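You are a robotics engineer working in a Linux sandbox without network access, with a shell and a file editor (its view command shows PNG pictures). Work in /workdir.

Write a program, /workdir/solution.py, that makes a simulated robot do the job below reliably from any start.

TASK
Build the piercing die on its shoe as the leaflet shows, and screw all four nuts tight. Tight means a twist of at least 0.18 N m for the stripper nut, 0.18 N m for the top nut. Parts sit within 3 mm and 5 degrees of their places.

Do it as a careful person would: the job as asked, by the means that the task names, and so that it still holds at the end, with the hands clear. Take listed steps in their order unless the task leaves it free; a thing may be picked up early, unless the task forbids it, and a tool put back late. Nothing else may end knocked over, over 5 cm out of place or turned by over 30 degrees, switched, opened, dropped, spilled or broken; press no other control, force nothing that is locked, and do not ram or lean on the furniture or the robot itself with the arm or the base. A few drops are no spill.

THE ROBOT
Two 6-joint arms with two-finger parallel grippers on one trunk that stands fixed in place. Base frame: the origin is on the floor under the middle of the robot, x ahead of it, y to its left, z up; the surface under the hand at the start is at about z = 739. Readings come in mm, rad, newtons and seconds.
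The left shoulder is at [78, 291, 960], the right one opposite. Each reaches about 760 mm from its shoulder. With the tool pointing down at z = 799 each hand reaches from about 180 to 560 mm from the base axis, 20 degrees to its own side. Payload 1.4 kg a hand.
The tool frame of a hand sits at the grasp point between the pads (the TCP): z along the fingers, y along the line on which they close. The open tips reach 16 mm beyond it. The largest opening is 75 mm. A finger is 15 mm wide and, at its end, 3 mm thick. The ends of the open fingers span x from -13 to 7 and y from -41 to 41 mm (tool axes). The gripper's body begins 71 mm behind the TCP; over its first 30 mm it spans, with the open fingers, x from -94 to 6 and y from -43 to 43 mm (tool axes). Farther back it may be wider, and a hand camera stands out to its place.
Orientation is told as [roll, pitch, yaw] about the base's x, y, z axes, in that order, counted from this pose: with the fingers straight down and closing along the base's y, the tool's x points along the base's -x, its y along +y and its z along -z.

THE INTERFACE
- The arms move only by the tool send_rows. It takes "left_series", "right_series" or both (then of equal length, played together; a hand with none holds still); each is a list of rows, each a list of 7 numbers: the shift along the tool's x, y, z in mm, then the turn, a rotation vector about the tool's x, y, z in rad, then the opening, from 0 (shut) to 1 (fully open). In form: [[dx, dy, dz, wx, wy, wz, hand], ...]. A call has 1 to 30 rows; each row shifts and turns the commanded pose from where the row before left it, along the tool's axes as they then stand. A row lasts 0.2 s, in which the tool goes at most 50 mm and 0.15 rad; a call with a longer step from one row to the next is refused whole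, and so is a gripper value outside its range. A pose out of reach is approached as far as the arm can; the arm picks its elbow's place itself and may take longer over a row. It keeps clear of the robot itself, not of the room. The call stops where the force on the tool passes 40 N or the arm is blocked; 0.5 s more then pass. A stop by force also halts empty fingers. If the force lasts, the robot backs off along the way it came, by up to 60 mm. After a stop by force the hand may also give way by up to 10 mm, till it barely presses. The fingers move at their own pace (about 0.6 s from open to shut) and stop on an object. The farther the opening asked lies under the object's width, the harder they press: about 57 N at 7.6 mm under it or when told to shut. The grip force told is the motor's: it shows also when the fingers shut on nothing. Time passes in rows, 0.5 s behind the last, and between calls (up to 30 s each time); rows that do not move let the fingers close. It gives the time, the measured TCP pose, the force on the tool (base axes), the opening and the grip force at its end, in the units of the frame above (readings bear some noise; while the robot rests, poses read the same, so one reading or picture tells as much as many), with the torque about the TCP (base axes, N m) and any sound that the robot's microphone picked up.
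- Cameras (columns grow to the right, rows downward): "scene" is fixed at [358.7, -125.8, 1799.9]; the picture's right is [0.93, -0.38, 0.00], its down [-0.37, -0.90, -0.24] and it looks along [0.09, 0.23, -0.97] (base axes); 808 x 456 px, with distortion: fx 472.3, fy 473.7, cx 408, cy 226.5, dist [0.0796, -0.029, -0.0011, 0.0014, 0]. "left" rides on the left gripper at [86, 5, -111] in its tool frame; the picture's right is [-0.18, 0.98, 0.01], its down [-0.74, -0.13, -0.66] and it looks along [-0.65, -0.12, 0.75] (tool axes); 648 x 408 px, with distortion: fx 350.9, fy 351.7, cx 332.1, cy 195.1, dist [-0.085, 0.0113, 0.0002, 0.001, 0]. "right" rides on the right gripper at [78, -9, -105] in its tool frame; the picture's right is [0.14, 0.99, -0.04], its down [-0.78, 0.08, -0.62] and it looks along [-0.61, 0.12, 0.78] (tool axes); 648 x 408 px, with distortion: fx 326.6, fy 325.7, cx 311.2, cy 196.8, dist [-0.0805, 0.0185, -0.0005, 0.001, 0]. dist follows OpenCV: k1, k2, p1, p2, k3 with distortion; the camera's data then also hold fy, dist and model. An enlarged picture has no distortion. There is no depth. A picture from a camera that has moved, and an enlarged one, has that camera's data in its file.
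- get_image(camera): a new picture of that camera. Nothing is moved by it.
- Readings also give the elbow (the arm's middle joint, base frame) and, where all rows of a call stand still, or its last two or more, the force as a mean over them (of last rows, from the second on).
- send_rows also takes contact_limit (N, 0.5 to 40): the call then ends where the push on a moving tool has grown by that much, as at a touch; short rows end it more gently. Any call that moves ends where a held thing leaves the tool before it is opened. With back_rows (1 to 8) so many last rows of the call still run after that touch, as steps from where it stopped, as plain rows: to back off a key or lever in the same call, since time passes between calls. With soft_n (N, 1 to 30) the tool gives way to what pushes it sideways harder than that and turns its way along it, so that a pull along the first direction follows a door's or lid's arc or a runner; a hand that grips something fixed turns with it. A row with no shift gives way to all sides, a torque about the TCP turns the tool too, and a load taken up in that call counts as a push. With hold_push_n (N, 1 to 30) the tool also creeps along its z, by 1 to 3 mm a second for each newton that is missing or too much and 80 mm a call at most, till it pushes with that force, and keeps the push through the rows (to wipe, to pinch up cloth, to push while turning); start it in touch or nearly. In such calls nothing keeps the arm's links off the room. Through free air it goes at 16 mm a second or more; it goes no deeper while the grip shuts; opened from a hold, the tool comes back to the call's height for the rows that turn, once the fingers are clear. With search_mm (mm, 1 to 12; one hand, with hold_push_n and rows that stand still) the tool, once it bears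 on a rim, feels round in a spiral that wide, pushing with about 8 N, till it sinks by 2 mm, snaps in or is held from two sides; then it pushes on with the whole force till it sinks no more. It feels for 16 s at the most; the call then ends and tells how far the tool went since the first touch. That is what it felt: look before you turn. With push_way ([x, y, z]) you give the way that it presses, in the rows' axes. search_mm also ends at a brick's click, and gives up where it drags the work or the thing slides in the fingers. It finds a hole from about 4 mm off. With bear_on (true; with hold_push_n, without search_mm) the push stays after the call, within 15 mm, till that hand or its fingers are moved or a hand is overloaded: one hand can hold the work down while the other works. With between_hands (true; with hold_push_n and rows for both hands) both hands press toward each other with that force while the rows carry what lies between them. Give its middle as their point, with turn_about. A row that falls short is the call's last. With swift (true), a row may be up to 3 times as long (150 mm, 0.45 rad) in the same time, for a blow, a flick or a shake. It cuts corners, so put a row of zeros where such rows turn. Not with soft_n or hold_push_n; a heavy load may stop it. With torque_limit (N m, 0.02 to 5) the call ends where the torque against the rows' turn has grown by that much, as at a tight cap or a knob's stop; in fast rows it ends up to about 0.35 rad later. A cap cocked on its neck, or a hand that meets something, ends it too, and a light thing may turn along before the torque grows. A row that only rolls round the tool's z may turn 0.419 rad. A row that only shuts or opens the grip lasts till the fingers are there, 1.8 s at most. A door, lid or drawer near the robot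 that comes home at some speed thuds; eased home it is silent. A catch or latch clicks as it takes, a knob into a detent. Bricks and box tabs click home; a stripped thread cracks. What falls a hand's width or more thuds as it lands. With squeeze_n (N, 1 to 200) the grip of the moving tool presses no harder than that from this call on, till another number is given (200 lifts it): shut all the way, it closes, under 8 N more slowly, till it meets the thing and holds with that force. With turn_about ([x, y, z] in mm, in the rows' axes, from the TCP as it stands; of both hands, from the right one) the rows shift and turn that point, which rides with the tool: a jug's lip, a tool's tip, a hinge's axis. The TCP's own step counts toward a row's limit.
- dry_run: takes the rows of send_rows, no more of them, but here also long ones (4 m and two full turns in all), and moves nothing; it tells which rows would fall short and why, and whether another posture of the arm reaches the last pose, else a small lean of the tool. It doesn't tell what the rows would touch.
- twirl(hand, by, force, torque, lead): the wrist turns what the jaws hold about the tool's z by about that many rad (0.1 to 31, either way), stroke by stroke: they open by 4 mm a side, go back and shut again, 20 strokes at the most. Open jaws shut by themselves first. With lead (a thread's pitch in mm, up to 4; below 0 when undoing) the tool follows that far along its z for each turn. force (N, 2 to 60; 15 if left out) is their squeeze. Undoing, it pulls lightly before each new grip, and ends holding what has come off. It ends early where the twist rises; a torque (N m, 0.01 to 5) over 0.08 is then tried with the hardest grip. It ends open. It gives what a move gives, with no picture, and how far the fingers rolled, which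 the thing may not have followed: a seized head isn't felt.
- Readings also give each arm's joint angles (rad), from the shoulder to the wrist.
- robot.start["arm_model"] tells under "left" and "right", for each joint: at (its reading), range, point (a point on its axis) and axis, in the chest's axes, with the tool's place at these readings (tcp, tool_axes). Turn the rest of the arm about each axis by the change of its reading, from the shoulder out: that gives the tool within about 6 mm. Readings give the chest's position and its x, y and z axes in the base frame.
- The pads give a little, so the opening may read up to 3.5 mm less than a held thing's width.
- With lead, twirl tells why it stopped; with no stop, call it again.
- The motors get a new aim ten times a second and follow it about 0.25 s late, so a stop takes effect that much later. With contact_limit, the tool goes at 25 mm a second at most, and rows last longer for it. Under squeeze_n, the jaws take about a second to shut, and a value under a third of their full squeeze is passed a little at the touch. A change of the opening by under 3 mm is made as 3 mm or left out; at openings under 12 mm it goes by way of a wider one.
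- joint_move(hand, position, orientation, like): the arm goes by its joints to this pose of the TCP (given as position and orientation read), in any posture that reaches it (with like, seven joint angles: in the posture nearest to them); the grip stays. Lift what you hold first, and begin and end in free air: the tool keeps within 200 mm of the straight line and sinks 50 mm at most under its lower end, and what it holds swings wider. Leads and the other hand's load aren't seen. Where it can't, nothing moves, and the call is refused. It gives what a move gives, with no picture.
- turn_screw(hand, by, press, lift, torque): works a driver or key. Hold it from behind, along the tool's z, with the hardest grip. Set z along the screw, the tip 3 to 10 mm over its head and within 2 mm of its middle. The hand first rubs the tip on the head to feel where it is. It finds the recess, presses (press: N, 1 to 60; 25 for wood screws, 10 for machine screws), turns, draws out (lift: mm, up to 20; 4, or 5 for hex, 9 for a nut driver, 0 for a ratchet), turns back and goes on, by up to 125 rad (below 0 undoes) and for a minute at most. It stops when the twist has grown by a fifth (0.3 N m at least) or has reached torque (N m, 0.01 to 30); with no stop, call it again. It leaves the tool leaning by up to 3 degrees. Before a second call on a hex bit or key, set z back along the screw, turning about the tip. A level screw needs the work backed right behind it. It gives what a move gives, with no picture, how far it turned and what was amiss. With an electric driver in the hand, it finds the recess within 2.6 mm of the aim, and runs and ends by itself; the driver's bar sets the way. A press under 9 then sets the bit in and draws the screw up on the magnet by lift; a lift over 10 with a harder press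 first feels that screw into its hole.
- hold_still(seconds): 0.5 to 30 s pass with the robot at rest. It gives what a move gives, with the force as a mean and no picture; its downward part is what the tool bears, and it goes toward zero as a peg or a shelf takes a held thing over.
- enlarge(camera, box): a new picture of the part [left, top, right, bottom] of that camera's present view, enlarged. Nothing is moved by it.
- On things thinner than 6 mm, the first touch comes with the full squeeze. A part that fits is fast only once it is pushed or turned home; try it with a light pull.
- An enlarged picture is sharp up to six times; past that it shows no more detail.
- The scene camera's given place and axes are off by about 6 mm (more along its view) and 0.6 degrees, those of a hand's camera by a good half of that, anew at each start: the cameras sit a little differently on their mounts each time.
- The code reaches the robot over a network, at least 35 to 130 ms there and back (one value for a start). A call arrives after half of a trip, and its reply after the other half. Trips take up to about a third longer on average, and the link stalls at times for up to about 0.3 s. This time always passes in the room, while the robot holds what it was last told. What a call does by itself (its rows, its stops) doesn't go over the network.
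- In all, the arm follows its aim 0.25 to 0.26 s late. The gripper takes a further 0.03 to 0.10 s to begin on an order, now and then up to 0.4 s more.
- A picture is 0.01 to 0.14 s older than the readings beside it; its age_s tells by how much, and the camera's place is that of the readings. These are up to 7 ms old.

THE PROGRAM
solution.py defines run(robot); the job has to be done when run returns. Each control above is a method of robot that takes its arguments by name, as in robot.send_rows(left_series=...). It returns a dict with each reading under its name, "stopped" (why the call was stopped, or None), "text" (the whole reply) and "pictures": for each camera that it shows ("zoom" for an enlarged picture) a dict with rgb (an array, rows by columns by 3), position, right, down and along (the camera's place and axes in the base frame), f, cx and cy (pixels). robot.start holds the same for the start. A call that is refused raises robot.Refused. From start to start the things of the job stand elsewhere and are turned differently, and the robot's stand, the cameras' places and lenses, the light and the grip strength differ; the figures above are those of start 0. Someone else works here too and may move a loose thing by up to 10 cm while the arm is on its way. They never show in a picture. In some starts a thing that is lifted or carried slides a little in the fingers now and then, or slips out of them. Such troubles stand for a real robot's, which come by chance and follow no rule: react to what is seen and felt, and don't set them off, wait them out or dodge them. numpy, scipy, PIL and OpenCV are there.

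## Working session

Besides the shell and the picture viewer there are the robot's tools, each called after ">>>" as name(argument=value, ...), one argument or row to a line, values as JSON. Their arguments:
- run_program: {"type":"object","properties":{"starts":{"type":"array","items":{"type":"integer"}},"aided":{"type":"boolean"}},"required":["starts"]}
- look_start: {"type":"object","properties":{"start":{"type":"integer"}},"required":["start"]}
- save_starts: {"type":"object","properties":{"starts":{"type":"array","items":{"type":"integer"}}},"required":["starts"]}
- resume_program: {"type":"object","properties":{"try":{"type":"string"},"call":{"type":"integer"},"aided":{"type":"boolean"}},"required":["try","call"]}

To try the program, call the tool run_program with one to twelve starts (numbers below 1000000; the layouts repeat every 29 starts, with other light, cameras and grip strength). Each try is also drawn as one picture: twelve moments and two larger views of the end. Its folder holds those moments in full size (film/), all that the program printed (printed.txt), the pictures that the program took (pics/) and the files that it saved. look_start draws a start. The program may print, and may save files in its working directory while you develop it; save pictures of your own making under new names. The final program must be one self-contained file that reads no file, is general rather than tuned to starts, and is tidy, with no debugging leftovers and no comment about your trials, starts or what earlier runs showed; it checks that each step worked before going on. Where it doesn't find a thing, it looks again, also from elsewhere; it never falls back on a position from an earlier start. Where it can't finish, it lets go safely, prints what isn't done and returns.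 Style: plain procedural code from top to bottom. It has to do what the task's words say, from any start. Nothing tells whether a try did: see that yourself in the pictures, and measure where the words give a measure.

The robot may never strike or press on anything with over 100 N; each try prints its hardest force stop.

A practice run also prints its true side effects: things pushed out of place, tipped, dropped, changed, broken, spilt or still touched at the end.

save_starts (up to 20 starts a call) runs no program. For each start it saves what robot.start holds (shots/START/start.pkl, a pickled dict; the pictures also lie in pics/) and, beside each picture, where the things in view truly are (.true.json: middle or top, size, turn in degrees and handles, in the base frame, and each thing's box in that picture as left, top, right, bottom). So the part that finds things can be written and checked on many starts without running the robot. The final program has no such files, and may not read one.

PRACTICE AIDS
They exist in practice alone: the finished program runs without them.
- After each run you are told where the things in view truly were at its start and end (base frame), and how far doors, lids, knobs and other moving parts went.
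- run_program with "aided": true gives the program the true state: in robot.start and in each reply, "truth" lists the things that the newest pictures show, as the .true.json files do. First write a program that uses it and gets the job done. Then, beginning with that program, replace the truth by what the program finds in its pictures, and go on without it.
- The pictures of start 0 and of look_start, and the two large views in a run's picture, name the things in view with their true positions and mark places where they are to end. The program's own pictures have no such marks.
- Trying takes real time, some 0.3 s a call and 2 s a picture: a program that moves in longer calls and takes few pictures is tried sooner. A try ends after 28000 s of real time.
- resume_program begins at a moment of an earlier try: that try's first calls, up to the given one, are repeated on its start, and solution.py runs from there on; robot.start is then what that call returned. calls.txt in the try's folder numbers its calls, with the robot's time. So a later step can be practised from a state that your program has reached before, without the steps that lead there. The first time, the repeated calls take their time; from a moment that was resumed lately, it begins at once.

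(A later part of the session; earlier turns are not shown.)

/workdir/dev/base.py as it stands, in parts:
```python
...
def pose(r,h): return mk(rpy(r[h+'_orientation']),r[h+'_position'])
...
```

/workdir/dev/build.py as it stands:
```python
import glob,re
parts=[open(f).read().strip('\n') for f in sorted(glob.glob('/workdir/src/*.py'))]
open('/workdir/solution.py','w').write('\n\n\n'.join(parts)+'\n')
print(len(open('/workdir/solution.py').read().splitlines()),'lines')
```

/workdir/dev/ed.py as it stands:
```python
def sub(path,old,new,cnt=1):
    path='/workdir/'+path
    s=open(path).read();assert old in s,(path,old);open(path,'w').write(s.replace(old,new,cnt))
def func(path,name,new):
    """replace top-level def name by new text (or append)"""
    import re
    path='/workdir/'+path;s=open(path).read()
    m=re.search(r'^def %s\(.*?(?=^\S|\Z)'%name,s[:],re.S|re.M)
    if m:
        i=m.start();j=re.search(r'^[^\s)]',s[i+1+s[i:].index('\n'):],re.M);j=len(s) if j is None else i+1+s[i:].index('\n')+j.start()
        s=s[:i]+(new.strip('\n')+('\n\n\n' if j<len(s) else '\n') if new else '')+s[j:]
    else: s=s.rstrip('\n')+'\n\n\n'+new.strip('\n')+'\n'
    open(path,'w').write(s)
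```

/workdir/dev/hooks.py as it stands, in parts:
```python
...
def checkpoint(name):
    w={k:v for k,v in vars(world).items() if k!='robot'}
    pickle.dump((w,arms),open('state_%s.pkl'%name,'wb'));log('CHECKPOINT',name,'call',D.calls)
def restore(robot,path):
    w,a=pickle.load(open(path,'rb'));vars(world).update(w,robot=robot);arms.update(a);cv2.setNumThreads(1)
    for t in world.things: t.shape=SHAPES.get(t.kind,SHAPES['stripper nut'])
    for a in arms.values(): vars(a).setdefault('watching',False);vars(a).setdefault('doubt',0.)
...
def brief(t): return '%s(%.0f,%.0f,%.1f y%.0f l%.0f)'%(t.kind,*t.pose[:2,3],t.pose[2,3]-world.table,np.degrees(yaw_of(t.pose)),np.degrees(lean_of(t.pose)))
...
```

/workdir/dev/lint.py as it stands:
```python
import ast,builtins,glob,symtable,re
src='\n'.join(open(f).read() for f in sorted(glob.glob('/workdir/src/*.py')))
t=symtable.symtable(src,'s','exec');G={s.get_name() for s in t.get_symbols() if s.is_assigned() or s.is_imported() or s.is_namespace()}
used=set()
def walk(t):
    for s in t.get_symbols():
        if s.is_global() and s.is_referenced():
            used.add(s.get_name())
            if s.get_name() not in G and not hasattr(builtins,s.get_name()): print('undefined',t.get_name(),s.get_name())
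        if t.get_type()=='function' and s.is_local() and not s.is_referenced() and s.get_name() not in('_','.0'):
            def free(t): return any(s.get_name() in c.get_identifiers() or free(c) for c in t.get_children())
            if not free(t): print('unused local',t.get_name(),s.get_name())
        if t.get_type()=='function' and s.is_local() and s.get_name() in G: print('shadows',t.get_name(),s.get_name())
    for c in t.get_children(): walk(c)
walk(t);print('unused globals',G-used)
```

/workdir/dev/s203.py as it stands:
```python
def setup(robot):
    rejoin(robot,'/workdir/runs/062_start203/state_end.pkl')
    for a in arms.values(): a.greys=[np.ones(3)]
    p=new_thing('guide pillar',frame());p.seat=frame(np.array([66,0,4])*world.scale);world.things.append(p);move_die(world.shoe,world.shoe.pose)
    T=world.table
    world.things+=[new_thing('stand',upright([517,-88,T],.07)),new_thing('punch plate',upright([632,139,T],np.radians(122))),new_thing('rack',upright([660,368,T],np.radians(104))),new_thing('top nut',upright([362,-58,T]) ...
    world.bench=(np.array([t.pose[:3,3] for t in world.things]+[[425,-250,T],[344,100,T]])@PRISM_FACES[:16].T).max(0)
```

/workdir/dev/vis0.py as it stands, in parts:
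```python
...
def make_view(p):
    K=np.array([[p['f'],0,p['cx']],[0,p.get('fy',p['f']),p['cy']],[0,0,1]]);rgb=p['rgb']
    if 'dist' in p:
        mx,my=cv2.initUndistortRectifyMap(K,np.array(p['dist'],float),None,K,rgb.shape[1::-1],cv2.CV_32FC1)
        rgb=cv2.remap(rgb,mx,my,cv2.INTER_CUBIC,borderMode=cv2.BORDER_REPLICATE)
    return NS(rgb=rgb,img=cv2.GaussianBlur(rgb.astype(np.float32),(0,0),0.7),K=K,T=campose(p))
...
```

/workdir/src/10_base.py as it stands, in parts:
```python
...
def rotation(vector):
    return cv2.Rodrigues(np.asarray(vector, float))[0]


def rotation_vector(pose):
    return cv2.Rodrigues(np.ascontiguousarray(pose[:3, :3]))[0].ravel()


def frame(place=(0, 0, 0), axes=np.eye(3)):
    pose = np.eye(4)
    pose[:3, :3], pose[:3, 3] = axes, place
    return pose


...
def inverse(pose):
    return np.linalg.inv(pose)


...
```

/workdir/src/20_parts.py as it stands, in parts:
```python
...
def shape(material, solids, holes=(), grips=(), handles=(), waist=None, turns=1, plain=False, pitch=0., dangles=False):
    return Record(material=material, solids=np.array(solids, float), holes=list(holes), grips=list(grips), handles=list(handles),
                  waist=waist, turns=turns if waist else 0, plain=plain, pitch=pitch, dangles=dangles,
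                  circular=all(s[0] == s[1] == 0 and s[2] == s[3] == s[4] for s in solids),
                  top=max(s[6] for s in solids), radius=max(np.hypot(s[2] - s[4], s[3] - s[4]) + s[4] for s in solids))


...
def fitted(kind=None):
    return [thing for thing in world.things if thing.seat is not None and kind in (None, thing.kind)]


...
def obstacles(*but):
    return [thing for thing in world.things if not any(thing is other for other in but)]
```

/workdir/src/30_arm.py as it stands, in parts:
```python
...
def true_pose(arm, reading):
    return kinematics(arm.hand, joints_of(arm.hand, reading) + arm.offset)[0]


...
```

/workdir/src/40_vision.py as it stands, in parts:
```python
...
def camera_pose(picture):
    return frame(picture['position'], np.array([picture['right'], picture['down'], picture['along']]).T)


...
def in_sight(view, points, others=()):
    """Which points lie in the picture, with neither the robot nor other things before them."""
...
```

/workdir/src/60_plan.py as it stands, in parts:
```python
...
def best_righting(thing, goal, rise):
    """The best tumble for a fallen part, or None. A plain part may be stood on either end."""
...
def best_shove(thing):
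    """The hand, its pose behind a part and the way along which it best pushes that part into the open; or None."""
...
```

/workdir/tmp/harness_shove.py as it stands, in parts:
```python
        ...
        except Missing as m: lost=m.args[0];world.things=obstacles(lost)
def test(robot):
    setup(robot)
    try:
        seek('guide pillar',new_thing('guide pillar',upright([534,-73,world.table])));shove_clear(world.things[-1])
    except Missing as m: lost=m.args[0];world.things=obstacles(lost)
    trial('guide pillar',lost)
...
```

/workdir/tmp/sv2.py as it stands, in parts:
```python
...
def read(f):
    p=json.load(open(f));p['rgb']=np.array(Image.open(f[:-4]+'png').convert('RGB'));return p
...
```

```bash
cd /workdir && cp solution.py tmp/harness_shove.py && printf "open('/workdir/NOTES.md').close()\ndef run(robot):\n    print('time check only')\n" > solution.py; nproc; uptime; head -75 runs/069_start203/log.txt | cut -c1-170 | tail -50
```

```text
2
 05:19:40 up  9:00,  0 users,  load average: 0.04, 0.01, 0.00
[38 1300] lying ['guide pillar(477,-34,6.9 y149 l90)'] 5
[39 1306]    travel right (443,-11,810 y60 t20) miss [-1.9 -1.5  1.2 -0.1 -0.  -0.4]
[40 1306] cand guide pillar (477,-34,6.9 y148 l90) w27 s1.000
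[40 1306] lying ['guide pillar(477,-34,6.9 y148 l90)'] 6
[40 1306] SEEK found guide pillar(477,-34,6.9 y148 l90)
[40 1306] GRIP guide pillar(477,-34,6.9 y148 l90) left cost 0.93 take (437,-10,754 y-32 t10) give (465,65,757 y-96 t10)
[41 1312]    travel right (270,-430,966 y-29 t9) miss [ 0.4 -0.9  0.3  0.1 -0.3  0.3]
[42 1317]    travel left (437,-10,796 y-32 t10) miss [-3.  -2.1  8.2 -0.5  0.2 -0.4]
[46 1321]    steer 3 [ 0.1  1.3 -2.1  0.5  0.2  0.3]
[48 1322]    steer 1 [-0.9  0.5  1.2 -0.3  0.1 -0.2]
[50 1323]    steer 1 [-0.1  0.2  1.1 -0.1 -0.2 -0.1]
[51 1325]   gripped 12.9 of 13.8 guide pillar(479,-36,6.9 y149 l90)
[53 1327]    fit [7] guide pillar share 0.66 88 d [ 1.37 -0.81  0.42  0.62  1.04 -0.55]
[53 1327] SET_DOWN [460.36  18.16 745.82]
[54 1330]    travel left (465,67,767 y-96 t11) miss [-0.1  1.3 -0.2  0.3  0.1  0.2]
[59 1336]    fit [8] guide pillar share 0.45 95 d [ 1.73  2.02 -2.34  1.18 -0.12  1.09]
[59 1336]    fit [9] guide pillar share 0.47 98 d [ 1.72  7.16 -4.87  3.48 -0.36  0.67]
[59 1336]    fit [10] guide pillar share 0.45 98 d [ 1.27  0.12 -8.46 -0.82  0.22  1.18]
[59 1336]    fit [11] guide pillar share 0.49 90 d [ 1.05 -1.16  0.63 -3.08  0.22  0.75]
[59 1336]    fit [12] guide pillar share 0.47 93 d [ 1.47  5.41 -2.54  7.61 -0.63  0.59]
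[59 1336]    fit [13] guide pillar share 0.35 97 d [  0.87   3.32 -11.39   1.28  -0.23   0.34]
[62 1341]   set down
[64 1344]    travel left (445,67,791 y-96 t10) miss [-3.5  0.1  0.2 -0.4  0.2 -0.4]
[67 1348]    steer 3 [ 0.8 -1.  -0.8  0.  -0.2  0. ]
[70 1357] WEDGED
[71 1357] TRUTH guide pillar []
[71 1357] SEEK guide pillar guide pillar(461,22,4.2 y85 l89)
[72 1361]    travel left (436,87,901 y-10 t5) miss [ 1.5  0.9 -1.6 -0.2  0.   0. ]
[73 1361] cand guide pillar (541,140,-0.0 y0 l1) w39 s1.000 (536,139,8.0 y-0 l1) w30 s1.000 (540,140,22.0 y-0 l4) w20 s1.000 (535,139,13.9 y-0 l2) w8 s1.000 (531,139,49.9
[73 1361] lying ['guide pillar(564,-89,6.9 y173 l90)'] 14
[74 1368]    travel left (270,430,966 y29 t9) miss [ 0.8  0.7 -0.2  0.1 -0.   0.1]
[75 1372]    travel right (521,-89,810 y10 t20) miss [-0.7  3.5  2.3  0.3  0.1  0.3]
[76 1372] lying [] 15
[77 1378]    travel right (270,-430,966 y-29 t9) miss [-0.  -1.3 -2.   0.1 -0.3 -0.1]
[78 1382]    travel left (513,98,901 y-10 t20) miss [-0.7 -1.3 -2.2 -0.2  0.5 -0.6]
[79 1382] cand guide pillar (537,137,8.0 y0 l1) w13 s1.000 (535,137,15.9 y2 l3) w1 s1.000 (538,137,21.9 y-0 l4) w0 s1.000
[79 1382] lying [] 16
[80 1387]    travel left (486,207,901 y-10 t5) miss [ 1.1  2.9 -0.6  0.1 -0.   0.2]
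[81 1387] cand guide pillar (530,141,8.0 y0 l1) w18 s1.000 (532,140,15.9 y0 l1) w12 s1.000 (537,136,0.0 y-0 l3) w12 s1.000 (534,138,21.9 y-2 l1) w3 s1.000
[81 1387] lying [] 17
[82 1392]    travel left (359,176,901 y-10 t0) miss [ 0.6 -2.2 -0.2 -0.2 -0.3  0.3]
[83 1392] lying [] 18
[84 1396]    travel left (334,36,901 y-20 t0) miss [-2.1  2.2 -1.5  0.   0.2  0.2]
[85 1396] cand guide pillar (527,137,8.0 y-0 l1) w29 s1.000 (534,139,-0.0 y-0 l1) w23 s1.000
[85 1396] lying [] 19
[86 1402]    travel left (270,430,966 y29 t9) miss [ 0.4  2.4  0.9  0.1  0.1 -0.2]
[87 1405]    travel right (443,-84,901 y10 t5) miss [-1.3  0.   1.5  0.1  0.1  0.3]
[88 1405] cand guide pillar (533,131,1.2 y-0 l1) w64 s1.000
[88 1405] lying [] 20
[89 1412]    travel right (270,-430,966 y-29 t9) miss [-1.6  1.  -0.3 -0.1 -0.   0. ]
```

>>> resume_program(
  try="048_start203",
  call=1,
)

```text
start 203: the program ran to its end; ended at 2 s after 0 calls; force stops 0; side effects: none; picture: runs/070_start203/film.png
truly, at the start (base frame, mm): die shoe middle [528.0, 78.0, 763.0], turned -95.0 degrees; stripper plate middle [517.0, -80.0, 760.0], turned 4.0 degrees; punch plate middle [630.0, 145.0, 756.0], turned 122.0 degrees; backing plate middle [510.0, 333.0, 749.0], turned 68.0 degrees; die button middle [425.0, -243.0, 747.0], turned 170.0 degrees; strip guide middle [426.0, 40.0, 745.0], turned -30.0 degrees; guide pillar middle [651.0, 398.0, 793.0], turned 52.0 degrees; die spring middle [494.0, 433.0, 764.0], turned 163.0 degrees; headed punch middle [648.0, -103.0, 777.0], turned -88.0 degrees; die button middle [584.0, 9.0, 747.0], turned 97.0 degrees; strip guide middle [456.0, 235.0, 745.0], turned -69.0 degrees; guide pillar middle [664.0, 346.0, 793.0],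 turned 75.0 degrees; die spring middle [392.0, 134.0, 764.0], turned 178.0 degrees; headed punch middle [674.0, -146.0, 777.0], turned 170.0 degrees; stripper nut middle [344.0, 106.0, 746.0], turned -18.0 degrees; top nut middle [362.0, -50.0, 746.0], turned 112.0 degrees
truly, at the end (base frame, mm): die shoe middle [528.0, 78.0, 763.0], turned -95.0 degrees; stripper plate middle [517.0, -80.0, 760.0], turned 4.0 degrees; punch plate middle [630.0, 145.0, 756.0], turned 122.0 degrees; backing plate middle [510.0, 333.0, 749.0], turned 68.0 degrees; die button middle [425.0, -243.0, 747.0], turned 170.0 degrees; strip guide middle [426.0, 40.0, 745.0], turned -30.0 degrees; guide pillar middle [651.0, 398.0, 793.0], turned 52.0 degrees; die spring middle [494.0, 433.0, 764.0], turned 163.0 degrees; headed punch middle [648.0, -103.0, 777.0], turned -88.0 degrees; die button middle [584.0, 9.0, 747.0], turned 97.0 degrees; strip guide middle [456.0, 235.0, 745.0], turned -69.0 degrees; guide pillar middle [664.0, 346.0, 793.0], turned 75.0 degrees; die spring middle [392.0, 134.0, 764.0], turned 178.0 degrees; headed punch middle [674.0, -146.0, 777.0], turned 170.0 degrees; stripper nut middle [344.0, 106.0, 746.0], turned -18.0 degrees; top nut middle [362.0, -50.0, 746.0], turned 112.0 degrees
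time check only
```

```bash
cd /workdir && python3 dev/build.py
```

```text
2409 lines
```

```bash
cd /workdir && ls runs/069_start203/pics/*.png | sed 's/.*\///' | sort -n | tr '\n' ' '; ls runs/069_start203/dbg | tr '\n' ' ' | cut -c1-900; cat dev/sh.py; sed -n '/^def off_colour/,/^def lone_patches/p' src/55_survey.py; ls -t tmp/*.py | head
```

```text
931_left.png 933_scene.png 936_right.png 938_zoom.png 940_zoom.png 942_zoom.png 946_zoom.png 957_zoom.png 963_zoom.png 967_scene.png 969_right.png 971_zoom.png 974_zoom.png 978_zoom.png 980_zoom.png 984_zoom.png 990_zoom.png 1002_scene.png 1004_left.png 1007_zoom.png 1010_left.png 1012_left.png 1014_left.png 1016_left.png 1019_right.png 1022_left.png 1025_right.png 1028_zoom.png 1030_right.png 1032_right.png 1034_zoom.png 1036_right.png 1038_right.png 1040_right.png 1042_right.png 1044_right.png 1046_right.png 1048_right.png 1050_zoom.png 1052_right.png 1054_right.png 1056_right.png 1058_right.png 1061_left.png 1063_left.png 1067_zoom.png 1070_left.png 1072_left.png 1075_zoom.png 1078_left.png 1080_left.png 1082_left.png 1084_left.png 1086_left.png 1088_left.png 1090_left.png 1092_left.png 1094_left.png 1096_left.png 0001.jpg 0002.jpg 0003.jpg 0004.jpg 0005.jpg 0006.jpg 0007.jpg 0008.jpg 0009.jpg 0010.jpg 0011.jpg 0012.jpg 0013.jpg 0014.jpg 0015.jpg 0016.jpg 0017.jpg 0018.jpg 0019.jpg 0020.jpg 0021.jpg 0022.jpg 0023.jpg 0024.jpg 0025.jpg 0026.jpg 0027.jpg 0028.jpg 0029.jpg 0030.jpg 0031.jpg 0032.jpg 0033.jpg 0034.jpg 0035.jpg 0036.jpg 0037.jpg 0038.jpg 0039.jpg 0040.jpg 0041.jpg 0042.jpg 0043.jpg 0044.jpg 0045.jpg 0046.jpg 0047.jpg 0048.jpg 0049.jpg 0050.jpg 0051.jpg 0052.jpg 0053.jpg 0054.jpg 
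import sys,cv2,glob,os,numpy as np
# usage: sh.py cols run id id-id cCALL fFILM run id ...
cols=int(sys.argv[1]);ims=[]
def pics_of(d):
    F=sorted((f for f in glob.glob(d+'/pics/*[a-z].json') if 'true' not in f),key=lambda f:int(os.path.basename(f).split('_')[0]))
    C=[int(l.split()[0]) for l in open(d+'/calls.txt') if l.split()[0].isdigit() and l.split()[3] in('enlarge','get_image')]
    return dict(zip(C[::-1],F[::-1]))
for a in sys.argv[2:]:
    if 'start' in a: d='/workdir/runs/'+a;continue
    if a[0]=='c': fs=[pics_of(d)[int(a[1:])][:-4]+'png']
    elif a[0]=='f': fs=[sorted(glob.glob(d+'/film/*.png'))[int(a[1:])]]
    else: fs=[f'{d}/dbg/{i:04d}.jpg' for i in range(int(a.split('-')[0]),int(a.split('-')[-1])+1)]
    for f in fs:
        im=cv2.imread(f);W,H=(648,408) if cols<4 else (486,306) if cols<5 else (388,280)
        s=min(W/im.shape[1],H/im.shape[0]);im=cv2.resize(im,None,fx=s,fy=s,interpolation=cv2.INTER_AREA)[:H,:W]
        if a[0]=='c': im=(255*(im/255.)**.7).astype(np.uint8)
        ims.append(np.pad(im,((0,H-im.shape[0]),(0,W-im.shape[1]),(0,0))))
while len(ims)%cols: ims.append(ims[0]*0)
cv2.imwrite('/workdir/tmp/a.png',np.vstack([np.hstack(ims[i:i+cols]) for i in range(0,len(ims),cols)]))
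def off_colour(view):
    """How much, from 0 to 1, each pixel's colour differs from the bench's; shadows don't count."""
    if 'off' not in view.levels:
        hues = np.log(smoothed(view, 2) + 6)
        hues -= hues.mean(2, keepdims=True)
        bench = np.array([(x, y, world.table) for x in range(200, 720, 8) for y in range(-560, 560, 8)])
        bench = bench[in_sight(view, bench, world.things) & (off_bench(bench) < 40)]
        usual = np.median(sample(hues, pixels(view.lens, carry(inverse(view.pose), bench))[None])[0], 0) if len(bench) else hues
        view.levels['off'] = np.clip((length(hues - usual) - .03) / .07, 0, 1)
    return view.levels['off']


def match_patch(view, thing, reach, turns):
    """Shifts and turns a thing on the bench till it covers a patch of another colour best; gives how well, up to 1."""
    eye, middle = view.pose[:3, 3], middle_of(thing)
    zoom = (eye[2] - world.table) / (eye[2] - middle[2])
    half = int(zoom * (thing.shape.top / 2 + 2 * thing.shape.radius) + 6 + reach)
    grid = eye + zoom * (middle - eye) + np.mgrid[-half:half + 1, -half:half + 1, :1].reshape(3, -1).T
    posts = [other for other in obstacles(thing) if other.shape.top > 3 * other.shape.radius]
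    grid, seen = grid.reshape(2 * half + 1, -1, 3), in_sight(view, grid, posts).reshape(2 * half + 1, -1)
    field = (sample(off_colour(view), pixels(view.lens, carry(inverse(view.pose), grid))) - .4) * seen
    grid, best, shift = grid[reach:-reach, reach:-reach], -1, np.zeros(2)
    for yaws in (turns, (-.1, -.05, .05, .1), (-.02, .02)):
        for pose in [turned(thing.pose, yaw * UP, middle) for yaw in yaws]:
            back = inverse(pose)
            inside = hidden(carry(back, grid).reshape(-1, 3), carry(back, eye), [solid_hull(solid, 0) for solid in solids_of(thing)])
            inside = inside.reshape(grid.shape[:2]).astype(np.float32)
            ring = cv2.dilate(inside, np.ones((9, 9))) - cv2.dilate(inside, None)
            scores = cv2.matchTemplate(field, inside / (inside.sum() + 1) - ring / (ring.sum() + 1), cv2.TM_CCORR)
            if scores.max() > best:
                best, thing.pose, shift = scores.max(), pose, np.array(np.unravel_index(scores.argmax(), scores.shape)) - reach
    thing.pose = shifted(thing.pose, np.r_[shift / zoom, 0])
    return best


def lone_patches(view, size, height):
tmp/harness_shove.py
tmp/dg.py
tmp/e15.py
tmp/e14.py
tmp/e13.py
tmp/e12.py
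tmp/fs3.py
tmp/fs.py
tmp/e11.py
tmp/e10.py
```

```bash
cd /workdir && python3 dev/sh.py 3 069_start203 14 18 19 20 40 42; cat tmp/e15.py | head -50; cat dev/s203.py | head -40
```

```text
exec(open('dev/ed.py').read())
func('src/60_plan.py','best_drag','''def shoves(thing):
    """The places behind a part from which it can be pushed into the open, each with its way and cost. A round part would roll sideways."""
    (pose, solids), room = cover_of(thing), min(room_round(thing), 0)
    middle = np.r_[pose[:2, 3], box_corners(thing)[:, 2].min() + 3]
    for quarter in range(0, 4, 1 + thing.shape.circular):
        ahead, aside = (pose @ upright((0, 0, 0), quarter * np.pi / 2))[:3, :2].T
        ways = np.outer(np.arange(20, 111, 15), ahead)
        ends = np.array([frame(middle + way) for way in ways])
        costs = length(ways) / 15 - clearance(ends, np.array([[0, 0, 0, solids[0, 3]]]), obstacles(thing), bench=False)
        costs += np.maximum(off_bench(middle + ways), 0) / 3 + 50 * np.cumsum([room_round(thing, way) < room - 4 for way in ways])
        for offset in (-3, 0, 3):
            yield middle - (solids[0, 2 + quarter % 2] + 13) * ahead + offset * aside, ways[costs.argmin()], costs.min() + abs(offset) / 2


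def best_shove(thing):
    """The hand, its pose behind a part and the way along which it best pushes that part into the open; or None."""
    plans, others = [], obstacles(thing)
    for place, way, cost in shoves(thing):
        poses, way = shifted(grasp_frames((0, 0, 0, 0, None))[:, 1::2], place), way + 9 * unit(way)
        for arm in arms.values():
            costs = taking_costs(arm, poses, 0, 40, thing) + blind_costs(arm, shifted(poses, 25 * UP), middle_of(thing), others)
            costs += sum(pose_costs(arm, shifted(poses, part * way), 0, 20, others) for part in (.5, 1)) / 2 + 10 * TILTS[1::2] ** 2
            pose = poses[np.unravel_index(costs.argmin(), costs.shape)]
            plans.append(Record(cost=cost + costs.min(), arm=arm, frame=inverse(thing.pose) @ pose, way=way))
    return min((plan for plan in plans if np.isfinite(plan.cost)), key=lambda plan: plan.cost, default=None)
''')
J='src/80_job.py'
func(J,'drag_clear','''def shove_clear(thing):
    """Pushes a part that cannot be gripped where it lies into the open with the finger tips; it has to be sought anew then."""
    plan = best_shove(thing)
    if not plan:
        world.things = obstacles(thing)
        raise Unfinished('a %s cannot be taken where it lies' % thing.kind)
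    arm, over = plan.arm, top_of(thing) - carry(thing.pose @ plan.frame, TIP)[2]
    park(other_arm(arm))
    arm.grip = 0.
    travel(arm, shifted(thing.pose @ plan.frame, (over + 35) * UP))
    try:
        for reach, height in ((22, over + 15), (5, 4)):
            locate(arm, thing, reach)
            steer(arm, within_reach(arm, shifted(thing.pose @ plan.frame, height * UP)))
        arm.tare = min(arm.force[2], 5)
        bear_down(arm, 4, arm.pose[2, 3] - 5, 8)
        glide(arm, shifted(arm.aim, (2 + max(push_of(arm), 0) / 1.5) * UP), 4)
        glide(arm, shifted(arm.aim, plan.way), 5, contact_limit=20)
    finally:
        rise_clear(arm)
    raise Missing(thing)
''')
def setup(robot):
    rejoin(robot,'/workdir/runs/062_start203/state_end.pkl')
    for a in arms.values(): a.greys=[np.ones(3)]
    p=new_thing('guide pillar',frame());p.seat=frame(np.array([66,0,4])*world.scale);world.things.append(p);move_die(world.shoe,world.shoe.pose)
    T=world.table
    world.things+=[new_thing('stand',upright([517,-88,T],.07)),new_thing('punch plate',upright([632,139,T],np.radians(122))),new_thing('rack',upright([660,368,T],np.radians(104))),new_thing('top nut',upright([362,-58,T]))]
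    world.bench=(np.array([t.pose[:3,3] for t in world.things]+[[425,-250,T],[344,100,T]])@PRISM_FACES[:16].T).max(0)
```

View /workdir/tmp/a.png

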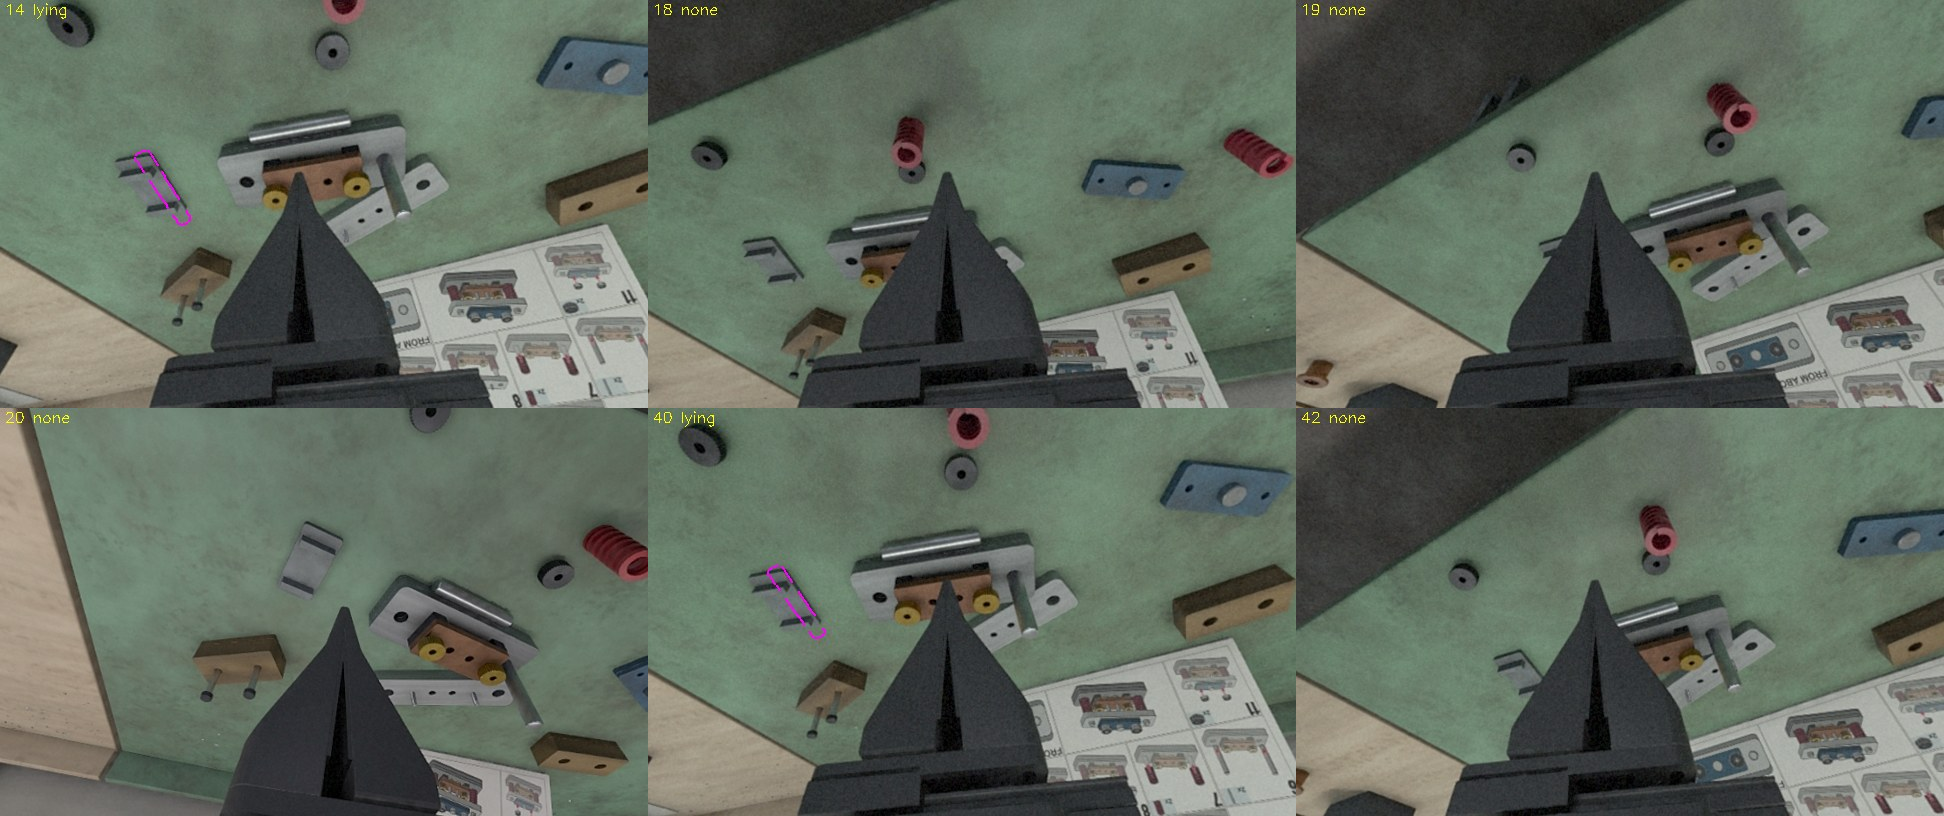

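```bash
cd /workdir && cat tmp/fs3.py; echo ------; cat tmp/fs.py; echo -----; sed -n '/^def in_sight/,/^def /p' src/40_vision.py; sed -n '/^def solid_hull/,/^def /p' src/*.py; sed -n '/^def room_round/,/^def /p' src/*.py; cat dev/adopt.py | head -40
```

```text
exec(open('/workdir/tmp/sv2.py').read())
ims=[]
for d in [DIRS[int(i)] for i in sys.argv[2:]]:
    restore(None,d+'/state_cal.pkl');V=pickle.load(open(d+'/survey.pkl','rb'))['views']
    for v in V:
        a=arms[min(HANDS,key=lambda h:abs(arms[h].lens-v.lens).sum())];v.hand=a.hand;v.hands=[(v.pose@inverse(a.mount),0)];v.levels={};v.grey=np.ones(3)
    for h in HANDS:
        G=[colours_of(v,world.shoe) for v in V if v.hand==h];G=[np.median(g,0) for g in G if g is not None and len(g)>100];g=np.median([g/g.mean() for g in G],0)
        for v in V:
            if v.hand==h: v.grey=g
    place=lambda v:v.pose[:3,3]+v.pose[:3,:3]@[0,-.3,1]*(world.table-v.pose[2,3])/(v.pose[2,:3]@[0,-.3,1])
    views_over=lambda places,*a:[(place(v),v) for v in V]
    checkpoint=lambda n:None
    survey();print(d,len(V),[s.kind for s in STEPS if lacking(s.kind)],flush=True)
    proposals_=proposals;proposals=lambda *a:[]
    for v in V:
        for kind in('guide pillar','headed punch','die spring'):
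            for t in lying_about(v,kind,place(v),None,.01):
                print(len(ims),brief(t),round(t.worth,1),flush=True);im=crop(v,middle_of(t),60);cv2.putText(im,'%s %.0f'%(kind[-6:],t.worth),(2,12),0,.45,(255,255,0));ims.append(im)
    proposals=proposals_
if ims: sheet(ims,sys.argv[1],10)
------
exec(open('/workdir/tmp/sv2.py').read())
restore(None,'runs/062_start203/state_end.pkl');V=pickle.load(open('runs/062_start203/stand.pkl','rb'))
world.things.append(new_thing('stand',upright([517,-88,world.table],.07)))
P=np.array([520,-60,740.])
_mp=match_patch;ims=[]
def match_patch(view,thing,reach,turns):
    m=middle_of(thing);r=_mp(view,thing,reach,turns)
    if r>.42 and right_tint(view,thing) and level_under(middle_of(thing))<world.table+6:
        f=_fit_thing([prepared(view,thing.kind,length(middle_of(thing)-view.pose[:3,3]))],thing,[3,3,1,.01,.01,.05])
        vis=len(visible_edges(view, thing, thing.pose, world.things, 3)[0])/len(model_edges(thing.shape, carry(inverse(thing.pose), view.pose[:3, 3]) / world.scale, 3)[0])
        print(' mp',reach,'%.2f'%r,brief(thing),'share %.2f least %.2f n %d vis %.2f'%(f.share,f.least,f.count,vis),len(ims));ims.append(crop(view,middle_of(thing),60))
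    return r
for v in V:
    v.grey=np.ones(3);fallen(v,'guide pillar',P)
for d in DIRS[:2]:
    V=load(d);print(d,[t.kind for t in world.things]);break
-----
def in_sight(view, points, others=()):
    """Which points lie in the picture, with neither the robot nor other things before them."""
    height, width = view.rgb.shape[:2]
    eye = view.pose[:3, 3]
    seen = carry(inverse(view.pose), points)
    places = pixels(view.lens, seen)
    clear = (seen[:, 2] > 10) & (places > 4).all(1) & (places < [width - 5, height - 5]).all(1)
    blinds = [(pose, hand_hulls(opening), 0) for pose, opening in view.hands] + [(frame(), [solid_hull(TRUNK[0], 0)], 0)]
    middle = points.mean(0)
    spread = length(points - middle).max() / length(middle - eye)
    for other in others:
        size = np.hypot(other.shape.radius, other.shape.top / 2) * world.scale
        sight = middle_of(other) - eye
        if length(unit(sight) - unit(middle - eye)) < spread + size / length(sight):
            blinds.append((other.pose, [solid_hull(solid, .8) for solid in solids_of(other)], 3))
    for pose, hulls, gap in blinds:
        back = inverse(pose)
        ends = points + gap * unit(eye - points)     # a thing is not hidden by what it stands on
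        clear[clear] = ~hidden(carry(back, ends[clear]), carry(back, eye), hulls)
    return clear


def visible_edges(view, thing, pose, others, step):
def solid_hull(solid, grow):
    x, y, long, wide, radius, foot, top, chamfer = solid
    sides = PRISM_FACES[:16, :2]
    return PRISM_FACES, np.r_[sides @ [x, y] + abs(sides) @ [long - radius, wide - radius] + .98 * radius, top, -foot] + grow


def hand_hulls(opening):
def room_round(thing, shift=(0, 0, 0)):
    """How far a thing is from the others, or would be after a shift."""
    solid = solids_of(thing)[0]
    points = np.vstack([outline(*solid[:5], z, 8)[0] for z in np.linspace(0, solid[6], 8)])
    return clearance(shifted(thing.pose, shift)[None], np.c_[points, np.zeros(len(points))], obstacles(thing), bench=False)[0]


def trunk_room(arm, poses, opening):
# resume a run without checkpoints: calibrate on the partly built die
def adopt(robot,done):
    st=dict(robot.hold_still(seconds=.5));st['pictures']={c:robot.get_image(camera=c)['pictures'][c] for c in('scene','left','right')}
    robot.start=st
    start_up(robot)
    for kind,x,z in done:
        t=new_thing(kind,frame());t.seat=frame([x,0,z]);world.things.append(t)
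    move_die(world.shoe,world.shoe.pose)
    get_bearings()
    parts=[t for t in fitted() if t is not world.shoe]
    for t in parts: t.seat=frame(t.seat[:3,3]*world.scale)
    survey()
    world.things=[t for t in world.things if t is world.shoe or not lies_on_die(t)]+parts
    move_die(world.shoe,world.shoe.pose)
    checkpoint('adopt')
def rejoin(robot,path):
    """the state of another run of the same start, with the arms where they are now"""
    restore(robot,path);take_readings(robot.hold_still(seconds=.5))
    for a in arms.values(): a.command,a.aim,a.grip=a.reading,a.pose,(75. if a.opening>70 else 0.)
def holding(arm,kind,tip,width):
    t=new_thing(kind,frame());world.things.append(t)
    yaw=yaw_of(arm.pose);tilt=np.arctan2(arm.pose[:2,2]@[np.cos(yaw),np.sin(yaw)],-arm.pose[2,2])
    fr=upright([0,0,tip*world.scale],yaw)@frame(axes=tool_axes(0,tilt))@frame(-TIP-[6*np.sin(tilt),0,0])
    arm.held,arm.hold,arm.width,arm.grip=t,inverse(fr),width*world.scale,0.;t.pose=arm.pose@arm.hold;arm.first_hold=arm.hold
    return t
```

```bash
cd /workdir && python3 - <<'E'
exec(open('dev/ed.py').read())
sub('src/55_survey.py',"""    posts = [other for other in obstacles(thing) if other.shape.top > 3 * other.shape.radius]
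    grid, seen = grid.reshape(2 * half + 1, -1, 3), in_sight(view, grid, posts).reshape(2 * half + 1, -1)""",
"""    blinds = fitted() + [other for other in obstacles(thing) if other.shape.top > 3 * other.shape.radius]
    grid, seen = grid.reshape(2 * half + 1, -1, 3), in_sight(view, grid, blinds).reshape(2 * half + 1, -1)""")
s=open('tmp/harness_shove.py').read()
s=s.replace("def test(robot):","""_la=lying_about;VS=[]
def lying_about(view,kind,place,lost,sway):
    if getattr(D,'wedged',0) and len(VS)<12:
        import copy,pickle
        v=copy.copy(view);v.levels={};VS.append((v,place));pickle.dump(VS,open('views.pkl','wb'));checkpoint('w')
    return _la(view,kind,place,lost,sway)
def test(robot):""")
open('solution.py','w').write(s)
E
grep -n "pickle" dev/hooks.py | head; cat tmp/sv2.py | head -30
```

```text
2:import glob,pickle,time,os,sys,traceback
58:    if D.verbose: pickle.dump(views,open('fingers_%s.pkl'%arm.hand,'wb'))
62:    pickle.dump((w,arms),open('state_%s.pkl'%name,'wb'));log('CHECKPOINT',name,'call',D.calls)
64:    w,a=pickle.load(open(path,'rb'));vars(world).update(w,robot=robot);arms.update(a);cv2.setNumThreads(1)
SRC='/workdir/src'
exec(open('/workdir/dev/hooks.py').read())
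import json,re
D.quiet=1;log=lambda *a:None;D.save=False
def pics_of(d):
    F=sorted((f for f in glob.glob(d+'/pics/*[a-z].json') if 'true' not in f),key=lambda f:int(os.path.basename(f).split('_')[0]))[3:]
    C=[int(l.split()[0]) for l in open(d+'/calls.txt') if l.split()[0].isdigit() and l.split()[3] in('enlarge','get_image')]
    return dict(zip(C,F))
def read(f):
    p=json.load(open(f));p['rgb']=np.array(Image.open(f[:-4]+'png').convert('RGB'));return p
def load(d):
    """survey views of a run"""
    if os.path.exists(d+'/survey.pkl'):
        restore(None,d+'/state_cal.pkl');V=pickle.load(open(d+'/survey.pkl','rb'))['views']
        for v in V: v.hand=min(HANDS,key=lambda h:abs(arms[h].lens-v.lens).sum())
    else:
        restore(None,d+'/state_survey.pkl');V=[]
        last=int(re.findall(r'CHECKPOINT survey call (\d+)',open(d+'/log.txt').read())[0])
        for c,f in pics_of(d).items():
            h=f.split('_')[-1][:-5]
            if c<=last and h in HANDS:
                p=read(f);a=arms[h];cp=camera_pose(p);cp[:3,:3]=rotation(rotation_vector(cp));a.reading=cp@inverse(a.told_mount);a.pose=true_pose(a,a.reading);a.opening=0
                if not hasattr(a,'greys'): a.greys=[np.ones(3)]
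                V.append(make_view(p,a));V[-1].hand=h
    for t in world.things: t.shape=SHAPES.get(t.kind,t.shape)
    for h in HANDS:
        if len(getattr(arms[h],'greys',[]))>1: continue
        G=[colours_of(v,world.shoe) for v in V if v.hand==h];G=[np.median(g,0) for g in G if g is not None and len(g)>100];g=np.median([g/g.mean() for g in G],0)
        for v in V:
            if v.hand==h: v.grey=g
```

>>> resume_program(
  try="048_start203",
  call=869,
)

```text
start 203: the program ran to its end; ended at 1295 s after 30 calls; force stops 0; side effects: none; picture: runs/071_start203/film.png
truly, at the start (base frame, mm): die shoe middle [528.0, 78.0, 763.0], turned -95.0 degrees; stripper plate middle [517.0, -80.0, 760.0], turned 4.0 degrees; punch plate middle [630.0, 145.0, 756.0], turned 122.0 degrees; backing plate middle [510.0, 333.0, 749.0], turned 68.0 degrees; die button middle [425.0, -243.0, 747.0], turned 170.0 degrees; strip guide middle [426.0, 40.0, 745.0], turned -30.0 degrees; guide pillar middle [651.0, 398.0, 793.0], turned 52.0 degrees; die spring middle [494.0, 433.0, 764.0], turned 163.0 degrees; headed punch middle [648.0, -103.0, 777.0], turned -88.0 degrees; die button middle [584.0, 9.0, 747.0], turned 97.0 degrees; strip guide middle [456.0, 235.0, 745.0], turned -69.0 degrees; guide pillar middle [664.0, 346.0, 793.0], turned 75.0 degrees; die spring middle [392.0, 134.0, 764.0], turned 178.0 degrees; headed punch middle [674.0, -146.0, 777.0], turned 170.0 degrees; stripper nut middle [344.0, 106.0, 746.0], turned -18.0 degrees; top nut middle [362.0, -50.0, 746.0], turned 112.0 degrees
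truly, at the end (base frame, mm): die shoe middle [527.0, 78.0, 763.0], turned -96.0 degrees; stripper plate middle [527.0, 78.0, 776.0], turned 84.0 degrees; punch plate middle [612.0, 120.0, 756.0], turned 115.0 degrees; backing plate middle [510.0, 333.0, 749.0], turned 68.0 degrees; strip guide middle [524.0, 42.0, 767.0], turned 84.0 degrees; guide pillar middle [534.0, 144.0, 789.0], turned -45.0 degrees; die spring middle [494.0, 433.0, 764.0], turned 163.0 degrees; headed punch middle [648.0, -103.0, 777.0], turned -88.0 degrees; strip guide middle [531.0, 114.0, 767.0], turned -96.0 degrees; guide pillar middle [548.0, -24.0, 746.0], turned 76.0 degrees; die spring middle [392.0, 134.0, 764.0], turned 178.0 degrees; headed punch middle [674.0, -146.0, 777.0], turned 170.0 degrees; stripper nut middle [531.0, 114.0, 787.0], turned -32.0 degrees; top nut middle [362.0, -50.0, 746.0], turned 112.0 degrees; stripper nut middle [523.0, 42.0, 787.0], turned 38.0 degrees; top nut middle [431.0, 120.0, 746.0], turned -142.0 degrees
```

```bash
cd /workdir; R=$(ls -d runs/*start203 | tail -1); echo $R; grep -v -E "travel|cand |lying \[\]" $R/log.txt | sed -n '/WEDGED/,$p' | cut -c1-170 | head -70
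```

```text
runs/071_start203
```

```bash
cd /workdir; ls -d runs/* | tail -3; R=runs/071_start203; grep -v -E "travel" $R/log.txt | cut -c1-190 | tail -40; python3 dev/sh.py 3 071_start203 1-3
```

```text
runs/069_start203
runs/070_start203
runs/071_start203
[2 1249] TRUTH guide pillar []
[2 1249] SEEK guide pillar guide pillar(534,-73,0.0 y-0 l0)
[5 1257] cand guide pillar (491,-65,6.9 y-11 l90) w17 s1.000
[5 1257] lying ['guide pillar(491,-65,6.9 y-11 l90)'] 1
[7 1263] cand guide pillar (580,-82,6.9 y170 l90) w12 s1.000
[7 1263] lying ['guide pillar(580,-82,6.9 y170 l90)'] 2
[7 1263] SEEK found guide pillar(580,-82,6.9 y170 l90)
[7 1263] GRIP guide pillar(580,-82,6.9 y170 l90) right cost 14.56 take (519,-71,755 y-10 t10) give (419,0,758 y-30 t10)
[10 1271]    steer 1 [-0.1 -1.8  0.9 -0.1 -0.1 -0.2]
[14 1274]    steer 3 [-0.1 -1.3  2.8 -0.2 -0.2  0.2]
[22 1282]    steer 6 [ 0.1  0.1  1.1 -0.1  0.  -0.1]
[25 1286] RAISE grip_part Missing guide pillar at grip_part 106
[26 1286] TRUTH guide pillar []
[26 1286] SEEK guide pillar guide pillar(580,-82,6.9 y170 l90)
[28 1289] cand guide pillar (504,-21,6.9 y-14 l90) w15 s1.000 (575,-40,6.9 y165 l90) w5 s1.000
[28 1289] lying ['guide pillar(504,-21,6.9 y-14 l90)', 'guide pillar(575,-40,6.9 y165 l90)'] 3
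[30 1295] cand guide pillar (591,-41,6.9 y170 l90) w11 s1.000
[30 1295] lying ['guide pillar(591,-41,6.9 y170 l90)'] 4
[30 1295] SEEK found guide pillar(591,-41,6.9 y170 l90)
[30 1295] NOWEDGE
[30 1295] FREE
[30 1295] end cpu 17.09 wall 58.98 MB 145
```

View /workdir/tmp/a.png

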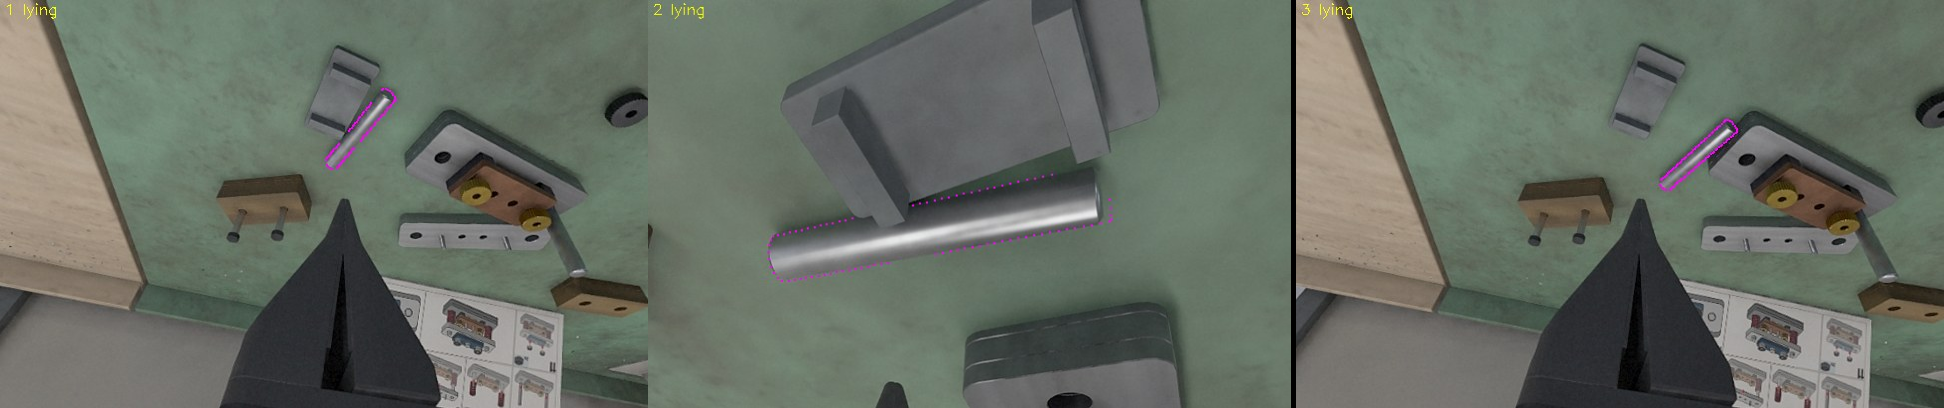

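```bash
cd /workdir && python3 dev/build.py && cat > tmp/fs4.py <<'E'
exec(open('/workdir/tmp/sv2.py').read())
d='runs/069_start203'
restore(None,d+'/state_end.pkl')
proposals=lambda *a:[]
P=np.array([480,30,world.table])
for n in ('1004_left','1012_left','1014_left','1016_left','1019_right','1061_left','1063_left','1070_left'):
    p=read(f'{d}/pics/{n}.json');a=arms[n.split('_')[1]];cp=camera_pose(p);cp[:3,:3]=rotation(rotation_vector(cp));a.reading=cp@inverse(a.told_mount);a.pose=true_pose(a,a.reading);a.opening=0
    v=make_view(p,a)
    for kind in ('guide pillar','headed punch','die spring'):
        F=lying_about(v,kind,P,None,.01);print(n,kind,[(brief(t),round(t.worth,1)) for t in F],flush=True)
        if n=='1004_left' and F and kind=='guide pillar':
            t=F[0];world.things.append(t);g=best_righting(t,world.shoe.pose@frame([-66,0,40]),30);s=best_shove(t);print('  tumble',g and g.cost,'shove',s and (s.cost,s.way.round()));world.things.pop()
E
timeout 200 python3 tmp/fs4.py & (timeout 280 python3 tmp/fs3.py tmp/fp.png 0 1 2 2>&1 | tail -30); wait
```

```text
2409 lines
/workdir/runs/030_start0 12 ['die spring']
0 headed punch(322,-169,6.4 y94 l90) 7.2
1 headed punch(303,138,6.4 y-88 l90) 4.6
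2 headed punch(375,284,6.4 y-26 l90) 7.1
/workdir/runs/030_start1 12 []
3 headed punch(437,24,6.6 y-100 l90) 4.5
4 headed punch(431,-10,6.6 y-98 l90) 0.8
/workdir/runs/030_start17 12 []
5 headed punch(290,-106,6.4 y86 l90) 4.0
6 guide pillar(454,232,6.9 y142 l90) 1.6
Traceback (most recent call last):
  File "/workdir/tmp/fs4.py", line 3, in <module>
    restore(None,d+'/state_end.pkl')
    ~~~~~~~^^^^^^^^^^^^^^^^^^^^^^^^^
  File "<string>", line 64, in restore
FileNotFoundError: [Errno 2] No such file or directory: 'runs/069_start203/state_end.pkl'
```

```bash
cd /workdir && sed -i "s#restore(None,d+'/state_end.pkl')#restore(None,'runs/071_start203/state_end.pkl')#" tmp/fs4.py && ls runs/071_start203/*.pkl; (timeout 200 python3 tmp/fs4.py 2>&1 | tail -30) & 
rm -rf tmp/src_nm; cp -r src tmp/src_nm; sed -i 's/blinds = fitted() + \[other/blinds = [other/' tmp/src_nm/55_survey.py; sed "s#exec(open('/workdir/tmp/sv2.py').read())#exec(open('/workdir/tmp/sv2.py').read().replace('/workdir/src','/workdir/tmp/src_nm'))#" tmp/fs3.py > tmp/fs3n.py; timeout 280 python3 tmp/fs3n.py tmp/fpn.png 0 1 2 > tmp/o.txt 2>&1; wait; echo NOMASK; cat tmp/o.txt
```

```text
Traceback (most recent call last):
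  File "/workdir/tmp/fs4.py", line 3, in <module>
    restore(None,'runs/071_start203/state_end.pkl')
    ~~~~~~~^^^^^^^^^^^^^^^^^^^^^^^^^^^^^^^^^^^^^^^^
  File "<string>", line 64, in restore
FileNotFoundError: [Errno 2] No such file or directory: 'runs/071_start203/state_end.pkl'
NOMASK
/workdir/runs/030_start0 12 ['die spring']
0 headed punch(322,-169,6.4 y94 l90) 7.2
1 headed punch(303,138,6.4 y-88 l90) 4.6
2 headed punch(375,284,6.4 y-26 l90) 7.1
/workdir/runs/030_start1 12 []
/workdir/runs/030_start17 12 []
3 headed punch(290,-106,6.4 y86 l90) 4.0
4 guide pillar(454,232,6.9 y142 l90) 1.6
ls: cannot access 'runs/071_start203/*.pkl': No such file or directory
```

View /workdir/tmp/fp.png

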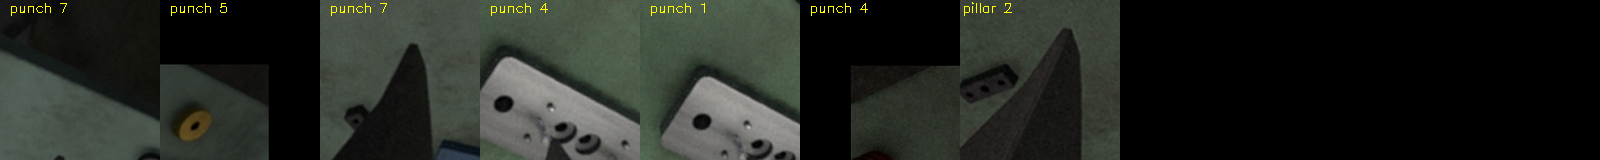

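```bash
cd /workdir && python3 - <<'E'
exec(open('dev/ed.py').read())
sub('src/55_survey.py',"""    blinds = fitted() + [other for other in obstacles(thing) if other.shape.top > 3 * other.shape.radius]
""","""    blinds = [other for other in obstacles(thing) if other.shape.top > 3 * other.shape.radius]
    blinds += [] if thing.shape.dangles else fitted()     # a sliver of the die beside its outline would pass for a punch
""")
E
sed -i "s#runs/071_start203/state_end.pkl#runs/062_start203/state_end.pkl#" tmp/fs4.py; timeout 150 python3 tmp/fs4.py 2>&1 | tail -30; python3 dev/lint.py | grep -E "undefined|unused gl"; python3 dev/build.py
```

```text
1004_left guide pillar []
1004_left headed punch []
1004_left die spring []
1012_left guide pillar []
1012_left headed punch []
1012_left die spring []
1014_left guide pillar []
1014_left headed punch []
1014_left die spring []
1016_left guide pillar []
1016_left headed punch []
1016_left die spring []
1019_right guide pillar []
1019_right headed punch []
1019_right die spring []
1061_left guide pillar []
1061_left headed punch []
1061_left die spring []
1063_left guide pillar []
1063_left headed punch []
1063_left die spring []
1070_left guide pillar []
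1070_left headed punch []
1070_left die spring []
unused globals {'_', 'run'}
2410 lines
```

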